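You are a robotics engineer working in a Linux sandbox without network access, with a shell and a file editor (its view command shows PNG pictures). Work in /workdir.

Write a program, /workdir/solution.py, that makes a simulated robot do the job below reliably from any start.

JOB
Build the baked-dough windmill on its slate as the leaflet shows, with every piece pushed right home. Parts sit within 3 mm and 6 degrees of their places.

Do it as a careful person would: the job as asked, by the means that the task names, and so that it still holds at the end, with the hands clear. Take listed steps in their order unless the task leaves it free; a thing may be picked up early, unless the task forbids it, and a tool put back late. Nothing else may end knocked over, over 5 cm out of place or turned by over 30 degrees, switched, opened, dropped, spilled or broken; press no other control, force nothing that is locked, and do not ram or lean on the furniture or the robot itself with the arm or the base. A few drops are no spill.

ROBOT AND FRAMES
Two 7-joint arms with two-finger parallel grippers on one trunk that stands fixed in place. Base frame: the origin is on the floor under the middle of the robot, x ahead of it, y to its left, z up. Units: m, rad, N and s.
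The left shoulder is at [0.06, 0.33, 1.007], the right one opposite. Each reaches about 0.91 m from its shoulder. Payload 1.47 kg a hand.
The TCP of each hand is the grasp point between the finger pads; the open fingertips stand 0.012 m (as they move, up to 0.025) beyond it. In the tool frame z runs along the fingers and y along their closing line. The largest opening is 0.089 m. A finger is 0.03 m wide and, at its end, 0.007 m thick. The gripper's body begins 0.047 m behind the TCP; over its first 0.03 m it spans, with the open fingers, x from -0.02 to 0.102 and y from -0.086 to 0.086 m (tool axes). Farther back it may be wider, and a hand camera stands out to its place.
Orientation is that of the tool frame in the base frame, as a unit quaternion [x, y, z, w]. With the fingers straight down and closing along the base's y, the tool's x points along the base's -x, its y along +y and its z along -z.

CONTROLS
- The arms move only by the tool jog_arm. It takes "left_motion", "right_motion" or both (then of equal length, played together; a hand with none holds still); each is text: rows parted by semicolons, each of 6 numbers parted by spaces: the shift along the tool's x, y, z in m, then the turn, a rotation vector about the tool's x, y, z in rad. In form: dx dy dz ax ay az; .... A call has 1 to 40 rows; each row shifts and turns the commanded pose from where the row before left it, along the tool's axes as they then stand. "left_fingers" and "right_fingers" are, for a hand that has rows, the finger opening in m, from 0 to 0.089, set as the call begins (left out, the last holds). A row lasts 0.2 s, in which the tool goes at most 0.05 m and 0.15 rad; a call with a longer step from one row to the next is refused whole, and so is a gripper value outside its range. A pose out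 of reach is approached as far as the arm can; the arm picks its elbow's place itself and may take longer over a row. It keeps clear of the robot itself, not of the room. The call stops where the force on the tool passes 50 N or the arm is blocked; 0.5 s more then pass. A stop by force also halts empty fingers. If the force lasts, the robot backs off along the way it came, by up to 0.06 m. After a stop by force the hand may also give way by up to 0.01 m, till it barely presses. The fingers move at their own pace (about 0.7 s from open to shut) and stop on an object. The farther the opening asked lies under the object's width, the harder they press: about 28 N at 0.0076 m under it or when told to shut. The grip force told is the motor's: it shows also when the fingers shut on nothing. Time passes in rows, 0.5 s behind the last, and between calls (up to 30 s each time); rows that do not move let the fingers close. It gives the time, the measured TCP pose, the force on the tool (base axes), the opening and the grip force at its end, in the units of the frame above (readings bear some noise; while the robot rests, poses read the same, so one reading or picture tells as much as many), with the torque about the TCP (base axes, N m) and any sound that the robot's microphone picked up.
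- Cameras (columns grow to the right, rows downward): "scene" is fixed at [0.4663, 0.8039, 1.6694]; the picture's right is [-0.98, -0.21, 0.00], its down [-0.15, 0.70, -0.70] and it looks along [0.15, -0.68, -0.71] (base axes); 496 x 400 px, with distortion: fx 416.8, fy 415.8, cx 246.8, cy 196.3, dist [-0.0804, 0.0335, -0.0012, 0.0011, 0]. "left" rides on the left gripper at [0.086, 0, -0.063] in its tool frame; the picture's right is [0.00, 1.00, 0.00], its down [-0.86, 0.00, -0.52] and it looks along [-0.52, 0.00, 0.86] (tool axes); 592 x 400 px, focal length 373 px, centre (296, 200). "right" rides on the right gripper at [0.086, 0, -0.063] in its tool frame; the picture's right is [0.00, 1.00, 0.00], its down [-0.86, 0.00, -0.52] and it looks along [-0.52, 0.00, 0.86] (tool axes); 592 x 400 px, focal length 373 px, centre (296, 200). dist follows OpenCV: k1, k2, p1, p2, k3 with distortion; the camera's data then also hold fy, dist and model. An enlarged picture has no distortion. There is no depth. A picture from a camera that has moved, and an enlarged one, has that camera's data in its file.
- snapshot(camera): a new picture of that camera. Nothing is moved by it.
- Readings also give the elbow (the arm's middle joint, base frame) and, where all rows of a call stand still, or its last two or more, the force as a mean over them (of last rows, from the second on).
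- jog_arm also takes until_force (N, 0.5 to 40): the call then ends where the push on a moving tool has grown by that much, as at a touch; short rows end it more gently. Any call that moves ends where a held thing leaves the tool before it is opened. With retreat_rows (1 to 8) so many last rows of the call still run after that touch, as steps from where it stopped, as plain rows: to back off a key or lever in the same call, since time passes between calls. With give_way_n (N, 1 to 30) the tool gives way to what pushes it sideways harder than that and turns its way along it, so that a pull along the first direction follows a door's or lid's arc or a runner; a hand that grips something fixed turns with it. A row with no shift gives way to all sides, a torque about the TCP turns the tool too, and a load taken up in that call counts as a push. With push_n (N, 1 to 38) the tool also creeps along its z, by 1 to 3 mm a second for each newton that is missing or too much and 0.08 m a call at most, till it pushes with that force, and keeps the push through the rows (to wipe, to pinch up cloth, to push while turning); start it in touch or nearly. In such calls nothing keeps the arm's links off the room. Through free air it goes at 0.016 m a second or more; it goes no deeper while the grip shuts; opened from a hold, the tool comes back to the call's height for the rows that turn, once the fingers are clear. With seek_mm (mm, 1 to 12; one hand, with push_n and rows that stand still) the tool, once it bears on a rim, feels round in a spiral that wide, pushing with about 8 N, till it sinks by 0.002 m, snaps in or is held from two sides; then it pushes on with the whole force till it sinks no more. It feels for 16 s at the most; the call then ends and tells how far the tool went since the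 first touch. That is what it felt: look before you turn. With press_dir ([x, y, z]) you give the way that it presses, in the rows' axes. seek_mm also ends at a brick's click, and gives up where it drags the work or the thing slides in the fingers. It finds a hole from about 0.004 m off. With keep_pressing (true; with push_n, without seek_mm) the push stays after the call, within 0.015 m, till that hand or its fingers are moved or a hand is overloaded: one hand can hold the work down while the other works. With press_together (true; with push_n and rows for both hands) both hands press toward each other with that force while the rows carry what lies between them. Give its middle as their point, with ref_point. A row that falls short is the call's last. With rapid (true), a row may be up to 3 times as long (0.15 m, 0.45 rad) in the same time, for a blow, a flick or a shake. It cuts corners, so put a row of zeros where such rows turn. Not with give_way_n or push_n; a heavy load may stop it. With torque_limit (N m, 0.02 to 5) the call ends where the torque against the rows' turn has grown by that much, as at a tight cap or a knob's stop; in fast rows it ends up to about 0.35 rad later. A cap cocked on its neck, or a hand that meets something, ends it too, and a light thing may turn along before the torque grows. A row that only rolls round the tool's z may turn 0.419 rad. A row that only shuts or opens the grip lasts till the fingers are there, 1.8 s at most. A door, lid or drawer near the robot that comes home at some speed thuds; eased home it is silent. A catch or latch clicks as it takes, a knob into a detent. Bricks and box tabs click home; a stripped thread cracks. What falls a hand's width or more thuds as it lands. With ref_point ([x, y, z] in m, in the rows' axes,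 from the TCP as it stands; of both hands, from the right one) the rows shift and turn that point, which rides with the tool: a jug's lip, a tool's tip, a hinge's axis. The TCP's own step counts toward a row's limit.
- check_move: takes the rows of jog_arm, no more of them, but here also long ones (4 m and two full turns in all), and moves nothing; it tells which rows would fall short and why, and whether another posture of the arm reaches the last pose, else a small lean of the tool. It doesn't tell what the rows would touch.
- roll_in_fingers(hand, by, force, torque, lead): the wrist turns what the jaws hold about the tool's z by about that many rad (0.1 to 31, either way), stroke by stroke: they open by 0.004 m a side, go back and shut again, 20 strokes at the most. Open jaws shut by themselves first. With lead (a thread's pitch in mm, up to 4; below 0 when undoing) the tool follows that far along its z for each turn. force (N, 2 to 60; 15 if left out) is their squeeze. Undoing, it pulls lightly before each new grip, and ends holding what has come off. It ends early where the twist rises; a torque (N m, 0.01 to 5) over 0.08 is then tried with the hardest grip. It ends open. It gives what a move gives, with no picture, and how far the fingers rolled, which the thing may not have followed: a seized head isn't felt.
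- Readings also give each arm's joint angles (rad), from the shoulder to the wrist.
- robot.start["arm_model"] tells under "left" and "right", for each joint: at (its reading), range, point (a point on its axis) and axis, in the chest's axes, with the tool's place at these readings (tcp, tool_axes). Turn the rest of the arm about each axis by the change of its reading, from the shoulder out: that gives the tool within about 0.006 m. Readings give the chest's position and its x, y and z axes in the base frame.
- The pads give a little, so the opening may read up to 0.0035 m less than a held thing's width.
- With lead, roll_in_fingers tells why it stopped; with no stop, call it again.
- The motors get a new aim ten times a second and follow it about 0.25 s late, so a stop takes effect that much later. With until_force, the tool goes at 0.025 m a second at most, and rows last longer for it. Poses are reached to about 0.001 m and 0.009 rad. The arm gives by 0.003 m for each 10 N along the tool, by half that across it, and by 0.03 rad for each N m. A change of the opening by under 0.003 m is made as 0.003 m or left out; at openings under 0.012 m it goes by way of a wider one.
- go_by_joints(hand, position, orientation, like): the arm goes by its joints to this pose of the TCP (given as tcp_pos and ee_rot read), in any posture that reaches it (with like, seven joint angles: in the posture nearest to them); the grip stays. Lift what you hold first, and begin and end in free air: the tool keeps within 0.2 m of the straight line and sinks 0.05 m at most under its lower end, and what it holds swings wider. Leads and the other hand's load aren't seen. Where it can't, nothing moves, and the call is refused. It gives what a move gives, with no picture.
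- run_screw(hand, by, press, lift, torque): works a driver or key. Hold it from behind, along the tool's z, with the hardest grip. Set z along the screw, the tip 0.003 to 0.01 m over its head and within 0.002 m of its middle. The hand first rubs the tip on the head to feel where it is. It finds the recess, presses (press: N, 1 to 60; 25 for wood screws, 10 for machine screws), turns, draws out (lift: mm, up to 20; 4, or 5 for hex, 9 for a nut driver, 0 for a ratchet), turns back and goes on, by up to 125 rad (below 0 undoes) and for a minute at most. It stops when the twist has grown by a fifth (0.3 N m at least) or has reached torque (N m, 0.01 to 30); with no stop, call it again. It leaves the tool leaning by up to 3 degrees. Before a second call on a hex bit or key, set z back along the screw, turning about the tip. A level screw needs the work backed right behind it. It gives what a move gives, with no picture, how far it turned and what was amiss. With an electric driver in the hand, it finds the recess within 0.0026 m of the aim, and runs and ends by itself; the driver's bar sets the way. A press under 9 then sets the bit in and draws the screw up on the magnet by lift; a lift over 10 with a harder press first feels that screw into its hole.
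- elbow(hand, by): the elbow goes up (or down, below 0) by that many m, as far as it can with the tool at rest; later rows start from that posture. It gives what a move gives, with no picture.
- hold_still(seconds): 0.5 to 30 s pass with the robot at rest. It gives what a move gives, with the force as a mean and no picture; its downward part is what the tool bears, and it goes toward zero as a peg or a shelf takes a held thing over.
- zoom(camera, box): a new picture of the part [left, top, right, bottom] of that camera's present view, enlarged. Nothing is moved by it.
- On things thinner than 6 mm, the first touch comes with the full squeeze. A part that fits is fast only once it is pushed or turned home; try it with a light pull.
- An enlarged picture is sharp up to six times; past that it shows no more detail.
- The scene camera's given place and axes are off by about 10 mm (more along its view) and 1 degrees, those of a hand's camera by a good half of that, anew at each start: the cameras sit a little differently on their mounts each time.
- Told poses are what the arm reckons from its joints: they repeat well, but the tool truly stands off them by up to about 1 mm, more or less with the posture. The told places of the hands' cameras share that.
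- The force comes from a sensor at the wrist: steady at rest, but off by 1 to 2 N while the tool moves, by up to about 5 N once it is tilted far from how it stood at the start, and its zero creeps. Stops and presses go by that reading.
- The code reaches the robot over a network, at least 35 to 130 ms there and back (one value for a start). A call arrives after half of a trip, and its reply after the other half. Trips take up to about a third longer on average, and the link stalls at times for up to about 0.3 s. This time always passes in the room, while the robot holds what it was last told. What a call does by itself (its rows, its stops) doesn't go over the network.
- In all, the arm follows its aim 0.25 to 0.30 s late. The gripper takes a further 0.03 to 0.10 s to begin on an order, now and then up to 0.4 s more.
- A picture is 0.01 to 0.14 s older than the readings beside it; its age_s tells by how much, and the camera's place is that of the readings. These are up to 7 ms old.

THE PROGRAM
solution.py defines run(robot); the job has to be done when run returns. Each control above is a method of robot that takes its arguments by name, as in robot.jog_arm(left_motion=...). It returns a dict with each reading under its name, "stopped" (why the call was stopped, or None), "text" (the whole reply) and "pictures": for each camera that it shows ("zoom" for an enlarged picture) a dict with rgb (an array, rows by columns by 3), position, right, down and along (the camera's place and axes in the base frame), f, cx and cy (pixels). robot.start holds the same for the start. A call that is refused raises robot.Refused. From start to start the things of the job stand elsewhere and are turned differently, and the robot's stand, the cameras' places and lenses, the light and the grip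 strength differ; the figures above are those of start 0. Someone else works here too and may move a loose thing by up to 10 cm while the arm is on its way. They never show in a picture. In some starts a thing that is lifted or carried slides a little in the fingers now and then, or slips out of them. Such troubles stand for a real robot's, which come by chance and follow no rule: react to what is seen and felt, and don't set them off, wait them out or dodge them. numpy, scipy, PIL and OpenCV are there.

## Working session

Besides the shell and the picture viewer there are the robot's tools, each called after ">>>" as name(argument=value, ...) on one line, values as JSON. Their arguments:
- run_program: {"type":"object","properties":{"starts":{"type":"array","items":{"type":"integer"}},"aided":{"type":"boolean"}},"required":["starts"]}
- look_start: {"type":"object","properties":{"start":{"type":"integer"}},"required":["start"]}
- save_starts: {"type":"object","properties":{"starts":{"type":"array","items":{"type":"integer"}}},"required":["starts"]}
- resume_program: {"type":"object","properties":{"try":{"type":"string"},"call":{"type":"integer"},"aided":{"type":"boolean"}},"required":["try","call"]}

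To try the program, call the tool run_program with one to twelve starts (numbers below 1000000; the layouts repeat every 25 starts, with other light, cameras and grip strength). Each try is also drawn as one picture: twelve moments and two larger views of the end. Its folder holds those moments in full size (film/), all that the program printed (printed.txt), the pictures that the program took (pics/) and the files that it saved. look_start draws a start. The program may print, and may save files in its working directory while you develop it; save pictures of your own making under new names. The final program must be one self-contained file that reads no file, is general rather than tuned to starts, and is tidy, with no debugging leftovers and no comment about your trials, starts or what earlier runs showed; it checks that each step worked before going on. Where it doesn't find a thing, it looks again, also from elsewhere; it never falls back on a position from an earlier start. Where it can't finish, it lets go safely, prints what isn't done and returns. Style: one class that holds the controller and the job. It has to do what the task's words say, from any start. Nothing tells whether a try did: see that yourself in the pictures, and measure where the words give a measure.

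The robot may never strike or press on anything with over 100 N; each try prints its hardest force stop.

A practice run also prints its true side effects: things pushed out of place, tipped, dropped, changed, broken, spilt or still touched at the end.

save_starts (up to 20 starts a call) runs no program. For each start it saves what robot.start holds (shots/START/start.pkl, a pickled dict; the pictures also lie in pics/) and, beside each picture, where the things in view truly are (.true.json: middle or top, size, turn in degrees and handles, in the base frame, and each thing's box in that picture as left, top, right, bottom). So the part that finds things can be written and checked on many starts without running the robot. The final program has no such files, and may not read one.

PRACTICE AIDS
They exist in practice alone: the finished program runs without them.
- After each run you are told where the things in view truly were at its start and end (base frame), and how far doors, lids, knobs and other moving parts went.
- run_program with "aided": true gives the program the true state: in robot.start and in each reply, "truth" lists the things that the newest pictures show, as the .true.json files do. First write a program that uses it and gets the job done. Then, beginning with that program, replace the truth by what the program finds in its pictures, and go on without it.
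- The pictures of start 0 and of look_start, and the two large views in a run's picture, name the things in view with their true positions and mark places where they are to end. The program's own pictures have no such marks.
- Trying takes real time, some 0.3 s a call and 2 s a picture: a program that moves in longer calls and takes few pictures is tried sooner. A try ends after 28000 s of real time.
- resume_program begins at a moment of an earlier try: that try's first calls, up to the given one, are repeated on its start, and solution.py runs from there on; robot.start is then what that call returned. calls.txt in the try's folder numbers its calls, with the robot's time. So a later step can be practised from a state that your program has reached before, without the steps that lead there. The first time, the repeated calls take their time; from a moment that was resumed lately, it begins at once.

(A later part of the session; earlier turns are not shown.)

```bash
cd /workdir && sed -n 331,680p src/g_main.py
```

```text
            usual = {'doorstep': thing.kind.stances, 'axle': [upright(X)]}.get(thing.name, [np.eye(4)])
            spots = self.spots(grain(thing.form))
            self.hunt(thing, views, usual, spots[self.ground(spots) < self.base.frame[2, 3]])

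    def spots(self, step, around=None, within=np.inf):
        """A grid over the board and the table beside it."""
        corners = apply(self.board.frame, self.board.form.corners)[:, :2]
        spots = spots_within(corners.min(axis=0) - [0.05, 0.1], corners.max(axis=0) + [0.03, 0.1], step).reshape(-1, 2)
        return spots if around is None else spots[length(spots - around[:2]) < within]

    def hunt(self, thing, views, stances, spots):
        """Finds a piece that lies in one of some stances, or stands in the rack, at one of some spots."""
        kind, others = thing.kind, self.screens(thing)
        spots = likely_spots(views, kind.form, spots, self.ground, others)
        racked = np.isclose(self.ground(spots), self.rack.frame[2, 3])
        turns, fits = np.vstack([headings(kind, stance) for stance in stances]), []
        loose = spots if thing.frame is not None else spots[~racked]
        if len(loose):
            fits += search(views, kind, lying(kind.form, turns, loose, self.ground), FREE if len(stances) > 1 else FLAT, others)
        if kind.sunk is not None and racked.any():
            frames = lying(kind.form, headings(kind, np.eye(4)), spots[racked], self.ground)
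            frames[:, 2, 3] = self.rack.frame[2, 3] - kind.sunk * MM
            fits += search(views, kind, frames, FLAT, others)
        thing.mark, thing.frame = max(fits, key=lambda fit: fit[0], default=(0, pose([*spots[0], TABLE])))
        return thing.mark > FOUND

    def hand_for(self, place):
        return 'left' if place[1] > 0 else 'right'

    def study(self, thing, field):
        """Pictures of the place of a piece from three sides."""
        place = self.middle(thing)
        hand, views = self.hand_for(place), []
        self.park(OTHER[hand])
        for heading, slant in ((70, 45), (0, 0), (-70, 45)):
            if self.aim(hand, [place], 0.28, slanting(heading, slant), but=[thing]):
                views.append(self.look(hand, place, field))
        return views

    def tell_apart(self, one, other):
        """Looks two pieces of the same outline in the face, and swaps them if they were taken for each other."""
        margin = 0
        for thing, rival in ((one, other), (other, one)):
            hand, costs = self.hand_for(self.middle(thing)), 4 * np.abs(np.abs(SPHERE @ thing.frame[:3, 1]) - 0.7) + 4 * (SPHERE[:, 2] + 0.7) ** 2
            if self.aim(hand, apply(thing.frame, box(40, 8, (10, 40)) * MM), 0.28, costs, but=[thing]):
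                views = [self.look(hand, self.middle(thing), 0.15)]
                own, swapped = (refine(views, t.form, thing.frame, NEARLY, (4, 2), self.screens(thing))[1] for t in (thing, rival))
                margin += own - swapped
        if margin < 0:
            one.frame, other.frame = other.frame, one.frame

    def seek(self, thing):
        """Finds a piece anew: where it was, then near there, then anywhere but where a close look has not shown it."""
        kind, last, empty = thing.kind, thing.frame, [(0, 0)]
        for within in (0, 0.14, np.inf, np.inf):
            if within:
                views = self.study(thing, 0.32) if within < 1 else self.scan('left') + self.scan('right')
                if within > 1:
                    self.find_rack(views)
                spots = self.spots(grain(kind.form), self.middle(thing), within)
                self.hunt(thing, views, kind.stances, spots[KDTree(empty).query(spots)[0] > 0.015])
            views, place, others = self.study(thing, 0.2), self.middle(thing), self.screens(thing)
            if views:
                frame, mark, _ = refine(views, kind.form, thing.frame, NEARLY, (5, 3, 2, 1.5), others)
                fits = [(mark * colouring(views, kind.form, frame, others) + 0.08, frame)]
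                for stances, bonus in (([np.eye(4)], 0.06), (kind.stances, 0.03), (list(map(upright, directions(60))), 0)):
                    self.hunt(thing, views, stances, self.spots(grain(kind.form) * 0.7, place, 0.025))
                    fits.append((thing.mark + bonus, thing.frame))
                thing.mark, thing.frame = max(fits, key=lambda fit: fit[0])
                thing.studied = thing.mark > FOUND
                if thing.studied:
                    return
                empty.append(place[:2])
            thing.frame = last
        raise RuntimeError(f'the {thing.name} is not to be seen')

    def make_sure_of(self, thing):
        if thing.mark < FOUND + 0.1 and not thing.studied:
            self.seek(thing)

    def settled(self, thing):
        """The pose of a piece; where it nearly rests flat or stands in a hole, made so."""
        kind, frame = thing.kind, thing.frame
        ups = (np.array([np.eye(4), *kind.stances])[:, None] @ kind.alike)[..., 2, :3].reshape(-1, 3) @ frame[:3, :3].T
        up = ups[ups[:, 2].argmax()]
        frame = nudged(frame, self.middle(thing), np.append(np.zeros(3), turn_of(upright(up))))
        feet = apply(frame, kind.form.feet)
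        lifts = [(self.ground(feet[:, :2]) - feet[:, 2]).max()]
        if kind.sunk is not None and frame[2, 2] > 0.999:
            lifts.append(self.ground(frame[:2, 3]) - kind.sunk * MM - frame[2, 3])
        lift = min(lifts, key=abs)
        return shifted(frame, Z * lift) if up[2] > np.cos(6 * DEG) and abs(lift) < 4 * MM else thing.frame

    def spot(self, thing, views):
        """Checks in new pictures that a piece is where it was, and takes its place from them."""
        frame, mark, count = refine(views, thing.form, self.settled(thing), NEARLY, (7, 5, 3, 2), self.screens(thing))
        if mark > FOUND:
            thing.frame = frame
        elif count > 30 and (mark < FOUND / 2 or not thing.studied):
            self.lose(thing, 'does not show where it was')

    def lose(self, thing, trouble):
        thing.mark, thing.studied = 0, False
        raise RuntimeError(f'the {thing.name} {trouble}')

    def register(self, views, about, things, leeways, sweep, last=None):
        """Fits the mill, and things that each have some leeway, to pictures from one hand and then from the other.

        Gives how the mill seems moved to the first hand, the things' poses, marks for the mill and for each thing, and
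        the fitted numbers, from which a later fit may go on.
        """
        mill = [t for t in self.built if not any(t is thing for thing in things)]
        pivots, sizes, spread = [], [], [MISTOLD, 1.3 * MISTOLD]
        for thing, leeway in zip(things, leeways):
            axes, squash, turns = np.eye(3), 1, leeway[3:]
            if thing.hand:
                axes, squash = self.tool(thing.hand)[:3, :3].T, min(1, self.opening(thing.hand) / thing.width)
                turns = turns * min(1, thing.form.radius / 0.045) ** 1.5
            if thing.kind.wheel:
                axis = thing.frame[:3, 2]
                across = unit(np.cross(axes[1] if thing.hand else Z, axis))
                axes, turns = (across, np.cross(axis, across), axis), [*turns[:2], 2.5 * MM / thing.form.radius]
            pivots.append(framed(self.middle(thing), *axes))
            sizes.append(np.array([squash ** -0.3, squash, squash ** -0.3, 1]))
            spread += [leeway[:3], turns, 0.006 + (1 - squash) * np.array([0.15, 0.3])]
        spread = np.concatenate(spread)

        def placed(numbers, sized=True):
            moved = nudged(np.eye(4), about, numbers[:6])
            return [moved] + [(pivot if thing.hand else moved @ pivot) @ pose(row[:3], row[3:6])
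                              @ (np.diag(size + [row[6], row[7], row[6], 0]) if sized else np.eye(4)) @ inv(pivot) @ thing.frame
                              for thing, row, pivot, size in zip(things, numbers[12:].reshape(-1, 8), pivots, sizes)]

        def cameras(numbers):
            return [camera(view) if view.hand == views[0].hand else nudged(camera(view), about, numbers[6:12]) for view in views]

        def placing(numbers):
            backs = inv(np.array(cameras(numbers)))
            return [back @ frame for frame in placed(numbers) for back in backs]

        numbers = expected = last.numbers if last else np.zeros(len(spread))
        for reaches, together in (((28, 6), True), ((sweep, 6, 4), False), ((3, 2, 2), False))[bool(last):]:
            moved, *frames = placed(numbers)
            posed = [(t, moved @ t.frame) for t in mill] + list(zip(things, placed(numbers, False)[1:]))
            rest = self.screens(*self.built, *things)
            seen = [[] for _ in range(1 + len(things))]
            for view, eye in zip(views, cameras(numbers)):
                back = camera(view) @ inv(eye)
                screens = [(form, frame if form is view.screens[0][0] else back @ frame, margin) for form, frame, margin in view.screens + rest]
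                sights = [sighting(view, t.form, back @ frame, screens + [(u.form, back @ f, -0.7 * MM if u is self.base else 0.5 * MM) for u, f in posed if u is not t])
                          for t, frame in posed]
                joined = [i for i, (t, _) in enumerate(posed) if i < len(mill) or (together and not t.hand)]
                seen[0].append(merged(view, [(sights[i], posed[i][0].frame) for i in joined]))
                for i in range(len(mill), len(posed)):
                    seen[1 + i - len(mill)].append(merged(view, []) if i in joined else sights[i])
            numbers = adjust(sum(seen, []), placing, spread / (4 if last else 1), reaches, numbers, expected)
        shown = np.array(placing(numbers)).reshape(-1, len(views), 4, 4)
        moved, *frames = placed(numbers, False)
        return SimpleNamespace(moved=moved, frames=frames, marks=[agreement(*pair)[0] for pair in zip(seen, shown)], numbers=numbers, start=things[0].frame)

    def watch(self, hand, thing, rim):
        """Sets the other hand to see a held piece and a place, about along the closing line; gives the hands that see them."""
        skin = apply(thing.frame, thing.form.skin)
        lead = skin[np.argsort(length(skin - rim))[:len(skin) // 3]].mean(axis=0)
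        points = [*(rim + 0.008 * SPHERE[::50] * [1, 1, 0] + [0, 0, 2 * MM]), *(lead + 0.008 * SPHERE[::50])]
        own = unit(rim - (self.tool(hand) @ CAMERA)[:3, 3])
        costs = 4 * np.maximum(0.8 - np.abs(SPHERE @ self.tool(hand)[:3, 1]), 0) + 2 * (SPHERE @ own) ** 2 + 2 * (SPHERE[:, 2] + 0.5) ** 2
        return [hand, OTHER[hand]] if self.aim(OTHER[hand], points, 0.33, costs, but=[thing]) else [hand]

    # ------------------------------------------------------------ choosing holds

    def station(self, thing, frame, rise, cloud, cost=0):
        """What each hold costs each hand at a pose of a piece that is entered or left by a rise; at first only as bounds."""
        grips, frames, up = holds(thing.kind), frame @ thing.kind.alike, unit(rise)
        heads = frames[:, None] @ grips.heads
        floor = max((apply(frame, thing.form.corners) @ up).min(), self.ground(apply(frame, thing.form.middle)[:2]) if up[2] > 0.9 else -np.inf)
        dips = np.full(heads.shape[:2], -floor)
        for width in set(grips.spans):
            dips[:, grips.spans == width] += (up @ heads[:, grips.spans == width, :3, :3] @ gripper(*openings(width)).corners.T).min(axis=-1)
        gaps = np.float32(2 * (up @ frames[:, :3] @ grips.tools[:, :, 3].T + dips[:, grips.group]))
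        hopeful = heads[..., :3, 3] @ up + dips > -0.025
        efforts = np.full((2, *hopeful.shape), np.inf, np.float32)
        efforts[:, hopeful] = np.add(self.efforts(heads[hopeful], rise), cost)
        return SimpleNamespace(grips=grips, frames=frames, rise=rise, cloud=cloud, gaps=gaps, efforts=efforts, exact=np.zeros(gaps.shape, bool),
                               least=(efforts[..., grips.group] + crowding(gaps)).min(axis=1), seat=None)

    def efforts(self, tools, rise):
        poses = np.vstack([tools, tools @ BACK_OFF, shifted(tools, rise)])
        slant = 0.3 * np.arccos(np.clip(-tools[:, :3, 2] @ unit(rise), -1, 1)) + 3 * np.maximum((tools @ CAMERA)[:, :3, 2] @ unit(rise) + 0.2, 0)
        return [effort(self.arms[hand], poses, 0.03).reshape(3, -1).max(axis=0) + slant for hand in HANDS]

    def best_turn(self, station, side, hold):
        return (station.efforts[side, :, station.grips.group[hold]] + crowding(station.gaps[:, hold])).argmin()

    def probe(self, station, side, hold):
        """Makes the cost of a hold at a station exact; tells whether it was so already."""
        grips, turn = station.grips, self.best_turn(station, side, hold)
        if station.exact[turn, hold]:
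            return True
        tool, form = station.frames[turn] @ grips.tools[hold], gripper(*openings(grips.widths[hold]))
        gap = np.inf
        for frame, slack in ((tool, 0), (tool @ at_mm(0, 0, -18), 0), (tool @ at_mm(0, 0, -40), MM), (tool @ BACK_OFF, 8 * MM),
                             (shifted(tool, station.rise / 2), 0), (shifted(tool, station.rise), MM)):
            if gap > -3 * MM:
                gap = min(gap, nearness(form, frame, station.cloud) - slack)
                station.gaps[turn, hold] = min(station.gaps[turn, hold], self.headroom(form, frame) - slack)
        kin = np.flatnonzero(grips.group == grips.group[hold])
        station.gaps[turn, kin] = np.minimum(station.gaps[turn, kin], np.where(station.exact[turn, kin], np.inf,
                                                                              gap + length((grips.tools[kin] - grips.tools[hold])[:, :3, 3])))
        station.exact[turn, hold] = True
        station.least[:, kin] = (station.efforts[:, :, grips.group[hold], None] + crowding(station.gaps[:, kin])).min(axis=1)
        return False

    def link(self, source, target, worst=np.inf):
        """The cheapest hold that serves at two stations, or None."""
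        grips, best, probes = source.grips, None, 0
        untried = grips.costs.copy()
        while probes < 3000:
            totals = untried + source.least + target.least
            side, hold = np.unravel_index(totals.argmin(), totals.shape)
            if totals[side, hold] >= (best.cost - 0.05 - 0.002 * probes if best else worst):
                break
            cost, exact = totals[side, hold], False
            while not exact and cost < totals[side, hold] + 1:
                exact = all(self.probe(end, side, hold) for end in sorted((source, target), key=lambda end: -end.least[side, hold]))
                cost, probes = grips.costs[side, hold] + source.least[side, hold] + target.least[side, hold], probes + 1
            if exact:
                untried[side, hold] = np.inf
                start, goal = (end.frames[self.best_turn(end, side, hold)] for end in (source, target))
                if cost < (best.cost if best else worst) and all(np.isfinite(self.efforts((frame @ grips.tools[hold])[None], end.rise)[side])
                                                                 for frame, end in ((start, source), (goal, target))):
                    best = SimpleNamespace(cost=cost, hand=HANDS[side], tool=grips.tools[hold], width=grips.widths[hold],
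                                           kin=(side, grips.group == grips.group[hold]),
                                           start=start, rise=source.rise, goal=goal, target=target)
        return best

    def free_spots(self, thing, count):
        """Places with the most room round them: on the board, or else on the table at its ends."""
        spots, depth = self.spots(0.01), apply(self.board.frame, self.board.form.corners)[:, 0]
        heights = self.ground(spots)
        level = np.all([self.ground(spots + 0.6 * thing.form.radius * way) == heights for way in SPHERE[240:260, :2]], axis=0)
        spots = spots[level & (heights <= self.board.frame[2, 3]) & (np.abs(spots[:, 0] - depth.mean()) < np.ptp(depth) / 2 - 0.02)]
        room = KDTree(np.vstack([self.cloud(thing, self.board)[::3, :2], self.reserved])).query(spots)[0] - thing.form.radius
        merit, chosen = np.minimum(room, 0.05) - 0.05 * length(spots - [0.52, 0]) + 2 * (self.ground(spots) - TABLE), []
        while len(chosen) < count and (room > 0.008).any():
            chosen.append(spots[np.where(room > 0.008, merit, -1).argmax()])
            room[length(spots - chosen[-1]) < 0.13] = 0
        return chosen

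    def seat_station(self, thing, seat):
        goal = seat.parent.frame @ seat.place
        station = self.station(thing, goal, goal[:3, 2] * (seat.depth + HOVER), self.near(goal[:3, 3], thing))
        station.seat = seat
        station.gaps[:, station.grips.makeshift], station.least[:, station.grips.makeshift] = -np.inf, np.inf
        return station

    def near(self, place, but):
        cloud = self.cloud(but)
        return cloud[length(cloud - place) < 0.3]

    def rests(self, thing):
        """Stations at which a piece may be set down to be taken anew: on a free spot, or with its tab in a free slot."""
        kind, stations = thing.kind, []
        for spot in self.free_spots(thing, 3):
            cloud = self.near([*spot, TABLE], thing)
            for stance, cost in [(stance, 0) for stance in kind.steady] + [(lean, LAST_RESORT) for lean in kind.leans]:
                folds = np.sum(kind.alike[:, :3, :3] @ stance[2, :3] @ stance[2, :3] > 0.999)
                for turn in spin(Z, np.arange(0, 360 / folds, 30)) @ stance @ pose(-kind.form.middle):
                    height = self.ground(spot) - apply(turn, kind.form.corners)[:, 2].min()
                    stations.append(self.station(thing, shifted(turn, [*spot, height]), Z * LIFT, cloud, cost))
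        for (x, y), turn in product(((0, -11), (-72, -70), (72, -70)), (0, 180)) if kind.sunk == 0 else ():
            place = at_mm(x, y, 0) @ spin(Z, turn)
            if nearness(kind.form, self.base.frame @ place, self.cloud(thing, self.base)) > 3 * MM:
                stations.append(self.seat_station(thing, SimpleNamespace(parent=self.base, place=place, depth=9 * MM)))
        return stations

    def route(self, thing, seat):
        """The hold with which to take a piece: to its seat, or to a rest from which it can get there in one or two more moves."""
        ideal = seat.parent.frame @ seat.place
        off = apply(inv(ideal), self.middle(thing)) - thing.form.middle
        rise = ideal[:3, 2] * (seat.depth + HOVER - off[2]) if length(off[:2]) < 6 * MM and abs(off[2]) < seat.depth else Z * LIFT
        source, target = self.station(thing, thing.frame, rise, self.near(self.middle(thing), thing)), self.seat_station(thing, seat)
        best = self.link(source, target)
        if not best or best.cost > 6:
            rests, worst = self.rests(thing), best.cost - 1 if best else 20
            for rest in sorted(rests, key=lambda r: least_between(source, r) + least_between(r, target))[:25]:
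                second = self.link(rest, target, min(worst, 2 * worst - least_between(source, rest)))
                first = second and self.link(source, rest, 2 * worst - second.cost)
                if first:
                    best, worst = first, (first.cost + second.cost) / 2
            if not best and self.link(source, source):
                lasts = list(islice((rest for rest in sorted(rests, key=lambda r: least_between(r, target)) if self.link(rest, target)), 40))
                pairs = sorted(product(rests, lasts), key=lambda pair: least_between(source, pair[0]) + least_between(*pair))[:400]
                best = next(filter(None, (self.link(*pair) and self.link(source, pair[0]) for pair in pairs)), None)
        return best

    def route_aside(self, thing):
        """The hold with which to take a piece to a free spot."""
        source, best = self.station(thing, thing.frame, Z * LIFT, self.near(self.middle(thing), thing)), None
        for rest in sorted(self.rests(thing), key=lambda r: least_between(source, r))[:25]:
            best = not rest.seat and self.link(source, rest, best.cost if best else np.inf) or best
        return best

    # ------------------------------------------------------------ handling

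    def close_on(self, thing, plan):
        """Takes hold of a piece where it is; gives the tool pose that was aimed at."""
        hand, wide = plan.hand, openings(plan.width)[0] * MM
        self.park(OTHER[hand])
        if self.drift(hand) > 0.5:
            self.park(hand)
        self.travel(hand, plan.start @ plan.tool @ BACK_OFF, wide)
        self.spot(thing, [self.look(hand)])
        goal = nearest_alike(thing.kind, thing.frame, plan.start) @ plan.tool
        self.glide(hand, goal @ at_mm(0, 0, -45))
        if not self.glide(hand, goal, 4 * MM, until_force=5):
            if length((self.tool(hand) - goal)[:3, 3]) > 3.5 * MM:
                self.lose(thing, 'could not be reached by the fingers')
            self.glide(hand, shifted(self.tool(hand), Z * MM))
        self.move(hand, opening=plan.width + 1.5 * MM)
        for thing.width in (plan.width, plan.width - 3 * MM):
            self.move(hand, opening=thing.width - (2 if thing.kind.wheel else 3 if plan.width < 0.015 else 4) * MM, rest=3)
            if self.gripping(hand):
                break
        if not self.gripping(hand) or abs(self.opening(hand) - thing.width + MM) > 3 * MM:
            self.lose(thing, 'is not between the fingers')
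        return goal

    def pick(self, thing, plan):
        """Takes a piece up."""
        hand, goal = plan.hand, self.close_on(thing, plan)
        thing.hand, thing.studied = hand, False
        thing.grasp = shifted(inv(plan.tool), (inv(self.tool(hand)) @ goal)[:3, 3] * [1, 0, 1])
        self.glide(hand, shifted(self.tool(hand), plan.rise), 6 * MM, rest=1)

    def let_go(self, hand):
        """Opens the fingers and draws them back."""
        thing = self.load(hand)
        if thing:
            thing.hand = None
        self.move(hand, opening=openings(thing.width)[0] * MM if thing else self.opening(hand) + PLAY * MM, rest=3)
        self.move(hand, np.vstack([straight(self.tool(hand), self.tool(hand) @ at_mm(0, 0, -24), 8 * MM),
                                   straight(self.tool(hand) @ at_mm(0, 0, -24), self.tool(hand) @ BACK_OFF)]))

    def set_down(self, thing, goal):
        hand = thing.hand
        self.travel(hand, shifted(goal, Z * LIFT) @ inv(thing.grasp))
        self.glide(hand, shifted(goal, Z * 12 * MM) @ inv(thing.grasp))
        self.glide(hand, shifted(goal, -Z * 4 * MM) @ inv(thing.grasp), 2 * MM, until_force=3)
        self.let_go(hand)
```

```bash
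cd /workdir && sed -n 681,1023p src/g_main.py
```

```text
        thing.frame = goal
        if self.settled(thing) is goal:
            thing.mark = 0

    def draw_out(self, thing):
        """Draws a piece that offers no hold some way into the open, with the fingertips on top of it."""
        form, middle = thing.form, self.middle(thing)
        cloud, skin = self.near(middle, thing), apply(thing.frame, form.skin)
        top = skin[np.argmax(skin[:, 2] - length((skin - middle)[:, :2]))]
        ways = 0.04 * unit(SPHERE[238:262] * [1, 1, 0]) + RANDOM.normal(size=(24, 3)) * [0.01, 0.01, 0]
        way = max(ways, key=lambda way: sum(nearness(form, shifted(thing.frame, share * way + 3 * MM * Z), cloud) for share in (0.2, 0.4, 0.7, 1)))
        tools = [pose(top + 8 * MM * Z) @ upright(-along) @ spin(Z, roll) @ spin(X, 180) @ pose(-Z * tip(0))
                 for along, roll in product(SPHERE[SPHERE[:, 2] < -0.6], range(0, 360, 45))]
        costs = np.array(self.efforts(np.array(tools), way + LIFT * Z)) + 3 * np.array(tools)[:, 2, 2]
        for side, index in zip(*np.unravel_index(np.argsort(costs, axis=None)[:np.isfinite(costs).sum()], costs.shape)):
            hand, tool, shut = HANDS[side], tools[index], gripper(4, 4)
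            stages = (tool @ BACK_OFF, tool, shifted(tool, -8 * MM * Z), shifted(tool, way - 8 * MM * Z))
            if all(min(nearness(shut, stage, cloud), self.headroom(shut, stage)) > 2 * MM for stage in stages):
                self.park(OTHER[hand])
                self.travel(hand, tool @ BACK_OFF, 4 * MM)
                self.glide(hand, tool, 0.01)
                self.glide(hand, shifted(tool, -12 * MM * Z), MM, until_force=2.5)
                self.glide(hand, shifted(self.tool(hand), way), 3 * MM, until_force=6)
                self.glide(hand, shifted(self.tool(hand), 8 * MM * Z) @ BACK_OFF, 0.01)
                thing.frame = shifted(thing.frame, way / 2)
                break
        self.lose(thing, 'offered no hold where it lay')

    def slides(self, views, thing):
        """The likeliest poses of a piece that may have slid between the fingers."""
        pivot = self.tool(thing.hand) @ pose(Z * 0.012)
        moves = RANDOM.normal(size=(3000, 6)) * SLID
        fits = search(views, thing.kind, pivot @ pose(moves[:, :3], moves[:, 3:]) @ inv(pivot) @ thing.frame, [MM] * 3 + [0.02] * 3, self.screens(thing))
        return [frame for _, frame in fits[:2] if np.any(np.greater(offset(thing.kind, frame, thing.frame), (2 * MM, 3 * DEG)))]

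    def sight(self, eyes, thing, goal, seat, last=None, engaged=False):
        """Fits a held piece and its seat to new pictures, going on from the last fit if that still serves; None if they do not show.

        The fit tells the tool pose at which the piece would be home, the axes of its seat, and how far that itself stands out.
        """
        parent, hand, held, rim = seat.parent, thing.hand, thing.frame, self.rim(thing, seat)
        views = [self.look(eye, (rim + self.middle(thing)) / 2, 0.12) for eye in eyes]
        if thing.kind.wheel:
            views.append(self.look(hand, self.middle(thing), 0.06))
        things, leeways = [thing], [IN_HAND]
        if parent is not self.base:
            things, leeways = [thing, parent], [IN_HAND, SEATED if parent.frame[2, 2] > 0.5 else HUNG]
        fits = [self.register(views, rim, things, leeways, 8, last)] if last else []
        if not last or max(np.subtract(last.marks, fits[0].marks)) > 0.1:
            fits += [self.register(views, rim, things, leeways, sweep) for sweep in (8, 28)]
            for thing.frame in self.slides(views, thing) if not engaged and max(fit.marks[1] for fit in fits) < CLEAR else ():
                fits += [self.register(views, rim, things, leeways, sweep) for sweep in (8, 28)]
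        fit = max(fits, key=lambda fit: sum(fit.marks) - np.dot((15, 0.6), offset(thing.kind, fit.frames[0], held)))
        thing.frame, thing.grasp = fit.start, inv(self.tool(hand)) @ fit.start
        found = (fit.moved @ parent.frame if parent is self.base else fit.frames[1]) @ seat.place
        play = (found - fit.moved @ parent.frame @ seat.place)[:3, 3]
        fit.home = shifted(fit.moved @ goal, play) @ inv(fit.frames[0]) @ self.tool(hand)
        fit.axes, fit.slack = found[:3, :3], max(0, play @ found[:3, 2])
        return fit if min(fit.marks) > FOUND else None

    def rim(self, thing, seat):
        """Where a piece first meets its seat."""
        return apply(seat.parent.frame @ seat.place, Z * (seat.depth + min(0, thing.form.corners[:, 2].min())))

    def short_of(self, thing, fit):
        """By what shift and turn, in the axes of its seat, a held piece is off its place."""
        return (miss((fit.home @ thing.grasp)[None], thing.frame[None])[0].reshape(2, 3) @ fit.axes).ravel()

    def line_up(self, eyes, thing, goal, seat, aside):
        """Brings a held piece just before its seat, a little shifted and turned aside; gives the last fit."""
        fit, level = None, goal[2, 2] ** 2 < 0.5
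        for _ in range(4):
            fit = self.sight(eyes, thing, goal, seat, fit)
            if not fit:
                self.base.mark = 0
                raise RuntimeError(f'the {thing.name} or its seat does not look as it should')
            fit.home = nudged(fit.home, (fit.home @ thing.grasp)[:3, 3], aside)
            error = self.short_of(thing, fit)
            self.glide(thing.hand, shifted(fit.home, fit.axes[:, 2] * (seat.depth + 6 * MM)), 6 * MM)
            if length(error[:2]) < (0.8 if level else 1.5) * MM and length(error[3:]) < 0.02:
                break
        return fit

    def lower_in(self, thing, seat, fit):
        """Presses a piece down into its seat; tells whether it may be let go.

        The grip narrows a socket, so a piece that has one only comes down the last of the way as the fingers open.
        """
        self.glide(thing.hand, shifted(fit.home, fit.axes[:, 2] * -3 * MM), 2 * MM, until_force=7 if seat.parent is self.base else 4)
        return self.short_of(thing, fit)[2] < (seat.depth + MM if thing.form.holes else 3 * MM)

    def slide_in(self, eyes, thing, goal, seat, fit):
        """Pushes a piece level into its seat; tells whether it is home.

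        The tower tips under a push that is too light to be felt on the move, so the hand goes by stages and feels and looks between them.
        """
        hand, axis, seen, allowed = thing.hand, fit.axes[:, 2], fit, 0
        calm = self.felt(hand)
        heights = [seat.depth - 4.5 * MM, *np.linspace(seat.depth - 7.5 * MM, 3 * MM, int(seat.depth / 0.01) + 1)]
        for stage, height in enumerate(heights):
            if not self.glide(hand, shifted(fit.home, axis * (height - allowed)), 2 * MM, until_force=4):
                return False
            push = (self.felt(hand) - calm) @ axis / TIPPING
            doubt = stage < 2 or push > 0.5
            if doubt or height == heights[-1]:
                latest = self.sight(eyes, thing, goal, seat, seen, engaged=True)
                seen = latest or seen
                yielded = (fit.home - seen.home)[:3, 3] @ axis
                if doubt and (not latest or push + (yielded - allowed) / (3.5 * MM) > 1):
                    return False
                allowed = yielded if stage else 0
        self.glide(hand, shifted(fit.home, -axis * (np.clip(allowed + seen.slack, -MM, 4 * MM) + 0.5 * MM)), MM, until_force=4)
        return True

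    def felt(self, hand):
        self.now = self.robot.hold_still(seconds=1)
        return np.array(self.now[hand + '_force'])

    def insert(self, thing, goal, seat):
        """Brings a held piece before its seat, lines it up by both cameras and pushes it home.

        A level one is aimed a little high, as an axle lifts easily; one on the tower toward a line just before its axis,
        so that the play does not add up when the sails are pushed on.
        """
        hand, ideal = thing.hand, seat.parent.frame @ seat.place
        level, lean = ideal[2, 2] < 0.5, (apply(self.base.frame, TOWER - 0.5 * MM * Y) - ideal[:3, 3]) * [1, 1, 0]
        bias = Z * 0.3 * MM if level else np.clip(0.6 * lean, -0.6 * MM, 0.6 * MM) * (length(lean) < 0.01)
        self.travel(hand, shifted(goal, ideal[:3, 2] * (seat.depth + HOVER)) @ inv(thing.grasp))
        eyes = self.watch(hand, thing, self.rim(thing, seat))
        for count, (*aside, turn) in enumerate(DITHER):
            shift = ideal[:3, :2] @ aside if count > 1 else bias
            fit = self.line_up(eyes, thing, goal, seat, np.append(shift, ideal[:3, 2] * turn / thing.form.radius))
            if self.slide_in(eyes, thing, goal, seat, fit) if level else self.lower_in(thing, seat, fit):
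                self.let_go(hand)
                thing.frame, thing.seat = ideal, seat
                return self.verify(thing, eyes)
            self.glide(hand, shifted(self.tool(hand), fit.axes[:, 2] * (seat.depth + 10 * MM - self.short_of(thing, fit)[2])), 3 * MM)
        raise RuntimeError(f'the {thing.name} does not go in')

    def sits(self, thing, views):
        """Whether pictures show a piece where it should be on the mill, and the pose that they show."""
        fit = max((self.register(views, self.middle(thing), [thing], [LOOSE], sweep) for sweep in (8, 28)), key=lambda fit: sum(fit.marks))
        frame, thing.mark = inv(fit.moved) @ fit.frames[0], fit.marks[1]
        shift, angle = offset(thing.kind, frame, thing.frame)
        return thing.mark > FOUND and shift < 2.5 * MM and angle < 4 * DEG + 1.5 * MM / thing.form.radius, frame

    def verify(self, thing, eyes):
        """Checks that a piece that was let go sits right, if need be from more sides."""
        good, frame = self.sits(thing, [self.look(eye, self.middle(thing), field) for eye in eyes for field in (0.12, 1)])
        if not good:
            views = self.study(thing, 0.15)
            good, frame = self.sits(thing, views) if views else (good, frame)
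        if not good:
            thing.frame = frame
            raise RuntimeError(f'the {thing.name} does not sit right')
        self.note(thing, frame)

    def note(self, thing, frame):
        """Takes a piece to be home in its seat, and as far aside within its play as a fitted pose tells."""
        ideal = thing.seat.parent.frame @ thing.seat.place
        thing.frame = ideal @ pose((apply(inv(ideal) @ frame, thing.form.middle) - thing.form.middle) * [1, 1, 0])

    def due(self, thing):
        """Where a built piece would be if no joint had play."""
        return self.due(thing.seat.parent) @ thing.seat.place if thing.seat else thing.frame

    def gauge(self):
        """Fits the tower piece by piece to a picture from each side; gives how far the roof and what it carries are off on average."""
        tower, target = [t for t in self.built if t.frame[2, 3] > self.base.frame[2, 3] + 0.03], apply(self.base.frame, TOWER + 0.09 * Z)
        self.park(HANDS[1])
        views = [self.look(hand, target, 0.3) for hand in HANDS if self.aim(hand, [target], 0.36, slanting(-50 * SIDE[hand], 60), but=self.things())]
        fit = len(views) == 2 and self.register(views, target, tower, [LOOSE] * len(tower), 8)
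        if not fit or min(fit.marks[:6]) < FOUND:
            self.park(HANDS[0])
            raise RuntimeError('the tower does not show well')
        offsets = []
        for thing, frame, mark in zip(tower, inv(fit.moved) @ np.array(fit.frames), fit.marks[1:]):
            self.note(thing, frame if mark > FOUND else thing.seat.parent.frame @ thing.seat.place)
            offsets.append(apply(frame if mark > FOUND else thing.frame, thing.form.middle) - apply(self.due(thing), thing.form.middle))
        return np.mean(offsets[4:], axis=0) * [1, 1, 0]

    def place(self, thing, goal, station):
        if station.seat:
            self.insert(thing, goal, station.seat)
        else:
            self.set_down(thing, goal)

    def put_away(self, thing):
        """Lays a held piece on the board: in a steady stance if the hold allows one, else as it hangs."""
        side, grips = HANDS.index(thing.hand), holds(thing.kind)
        hold = length((grips.tools - inv(thing.grasp))[:, :3].reshape(-1, 12)).argmin()
        self.park(OTHER[thing.hand])
        for rest in sorted(self.rests(thing), key=lambda r: r.least[side, hold] + (5 if r.seat else 0)):
            while not self.probe(rest, side, hold):
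                pass
            if np.isfinite(rest.least[side, hold]):
                return self.place(thing, rest.frames[self.best_turn(rest, side, hold)], rest)
        self.abandon(thing)

    def abandon(self, thing):
        """Lowers a piece from the parked hand until it or the hand meets the board, and lets it go."""
        hand = thing.hand
        self.park(OTHER[hand])
        self.park(hand)
        for spot in self.free_spots(thing, 6):
            if self.reach(hand, shifted(self.tool(hand), [*spot, ABOVE_ALL + 2 * thing.form.radius] - self.middle(thing))):
                self.glide(hand, shifted(self.tool(hand), Z * (TABLE - self.middle(thing)[2])), 4 * MM, until_force=4)
                break
        self.let_go(hand)
        thing.mark = 0

    def clear_hands(self):
        """Draws empty hands back from whatever they are close to."""
        for hand in HANDS:
            if not self.load(hand) and next(self.room_at(hand, [self.tool(hand)], None))[0] < 0.015:
                self.let_go(hand)

    # ------------------------------------------------------------ the steps

    def persist(self, task, step, *arguments, tries=TRIES):
        """Tries a step, each time with empty hands, until it tells that it is done."""
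        for _ in range(tries):
            try:
                self.clear_hands()
                if self.base.mark < FOUND:
                    self.check_base()
                for thing in filter(None, map(self.load, HANDS)):
                    self.put_away(thing)
                if step(*arguments):
                    return
            except (RuntimeError, self.robot.Refused) as trouble:
                print(f'Trying again: {trouble}.')
        raise RuntimeError(f'{task} did not work')

    def carry(self, thing, seat=None):
        """Takes a piece to its seat or to a rest on the way there, or without a seat out of the way; tells whether it has arrived.

        A hold with which that goes wrong costs more from then on.
        """
        self.make_sure_of(thing)
        plan = self.route(thing, seat) if seat else self.route_aside(thing)
        if not plan:
            self.draw_out(thing)
        thing.kind.holds.costs[plan.kin] += 1
        self.pick(thing, plan)
        self.place(thing, plan.goal, plan.target)
        thing.kind.holds.costs[plan.kin] -= 1
        return plan.target.seat is seat

    def askew(self):
        """By how many degrees the base has to turn for the mill to face the robot."""
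        return np.degrees(np.arctan2(-self.base.frame[1, 1], self.base.frame[0, 1]))

    def swivel(self, centre):
        """Draws the base to a spot and turns it by up to a quarter, with the fingers in two slots; tells whether it then faces the robot.

        The fingers lean to get in corner first, and are set upright for the turn.
        """
        base, end, turn = self.base, tip(IN_SLOTS), np.clip(self.askew(), -95, 95)
        erect = max(pose(TOWER + Z * (end - 7 * MM)) @ spin(Z, [0, 90, 180, 270]) @ spin(X, 180), key=lambda tool: (base.frame @ tool)[0, 0])
        leaning = erect @ pose([-7 * MM, 0, end + MM]) @ spin(Y, 25) @ pose([14.5 * MM, 0, -end])
        there = levelled(shifted(base.frame, [*(centre - base.frame[:2, 3]), 0]), base.frame[2, 3])
        turning = there @ spin(Z, [*np.linspace(0, turn, 26), turn - 3 * np.sign(turn)]) @ erect
        hand = min(HANDS, key=lambda h: effort(self.arms[h], np.array([base.frame @ leaning, *turning])).max())
        self.park(OTHER[hand])
        self.travel(hand, base.frame @ leaning @ BACK_OFF, IN_SLOTS)
        self.spot(base, [self.look(hand)])
        for aside in (0, 1.2, -1.2, 2.4, -2.4):
            goal = base.frame @ leaning @ at_mm(0, aside, 0)
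            self.glide(hand, shifted(goal, Z * 18 * MM))
            self.glide(hand, goal, 3 * MM, until_force=5)
            if self.tool(hand)[2, 3] < goal[2, 3] + 3 * MM:
                self.move(hand, np.vstack([straight(goal, there @ leaning, 4 * MM), straight(there @ leaning, there @ erect, 2 * MM), turning]))
                self.base_at(levelled(self.tool(hand) @ inv(erect), base.frame[2, 3]))
                break
        self.glide(hand, shifted(self.tool(hand), Z * 0.06), 6 * MM)
        self.check_base()
        return abs(self.askew()) < 15

    def face_base(self):
        """Turns a base that faces away, as the hands cannot reach round the mill; first clears the room for that."""
        if abs(self.askew()) > 15:
            spots = self.spots(0.005, self.base.frame[:3, 3], 0.12)
            spots = spots[spots[:, 0] + SWEEP < self.back() + 5 * MM]
            swept = np.array([KDTree(apply(t.frame, t.form.cloud)[:, :2]).query(spots)[0] < SWEEP for t in (self.rack, *self.pieces)])
            best = np.argmin([9, *(t.form.radius for t in self.pieces)] @ swept + 0.2 * length(spots - self.base.frame[:2, 3]))
            self.reserved = self.spots(0.01, spots[best], SWEEP)
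            for thing in compress(self.pieces, swept[1:, best]):
                self.persist(f'setting the {thing.name} aside', self.carry, thing)
            self.persist('turning the base', self.swivel, spots[best])
            self.reserved = self.reserved[:0]

    def plumb(self, roof):
        """Draws the tower upright by its roof where the play of its joints has added up; tells whether no more can be done about that.

        Until the mill is complete it is drawn a little to the front, as each piece that is pushed on takes it back.
        A hold on the fantail would turn the roof if it went sideways, so that serves only against a marked lean along the tail.
        """
        tail = roof.frame[:3, 1]
        lean = self.gauge() + (0.6 * MM * tail if len(self.built) <= len(self.pieces) else 0)
        station = length(lean) > UPRIGHT and self.station(roof, roof.frame, Z * MM, self.near(self.middle(roof), roof))
        plan = station and self.link(station, station, np.inf if abs(lean @ tail) > 1.6 * UPRIGHT else LAST_RESORT)
        if plan:
            self.close_on(roof, plan)
            self.glide(plan.hand, shifted(self.tool(plan.hand), -lean if plan.cost < LAST_RESORT else -(lean @ tail) * tail), 0.5 * MM)
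            self.let_go(plan.hand)
        return not plan

    def mount(self, name, carrier, place, depth):
        """One step of the leaflet."""
        seat = SimpleNamespace(parent=next(t for t in self.built if t.name == carrier), place=place, depth=depth)
        spares = [t for t in self.pieces if t.name == name and not any(t is b for b in self.built)]
        thing = min(spares, key=lambda t: length(self.middle(t) - apply(seat.parent.frame, place[:3, 3])))
        self.persist(f'mounting the {name}', self.carry, thing, seat)
        self.built.append(thing)
        for roof in [t for t in self.built if t.name == 'roof']:
            with suppress(RuntimeError):
                self.persist('setting the tower upright', self.plumb, roof, tries=4)

    def finish(self):
        """Leaves both hands empty and out of the way."""
        self.clear_hands()
        for hand in HANDS:
            if self.load(hand):
                self.abandon(self.load(hand))
            self.park(hand)

    def build(self):
        try:
            self.survey()
            self.face_base()
            for name, carrier, seat, depth in leaflet():
                self.mount(name, carrier, seat, depth * MM)
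        except (RuntimeError, self.robot.Refused) as trouble:
            print(f'Stopped: {trouble}. Not mounted: {", ".join(name for name, *_ in leaflet()[len(self.built) - 1:])}.')
        try:
            self.finish()
        except (RuntimeError, self.robot.Refused) as trouble:
            print(f'The hands could not be put away: {trouble}.')


def run(robot):
    Windmill(robot).build()
```

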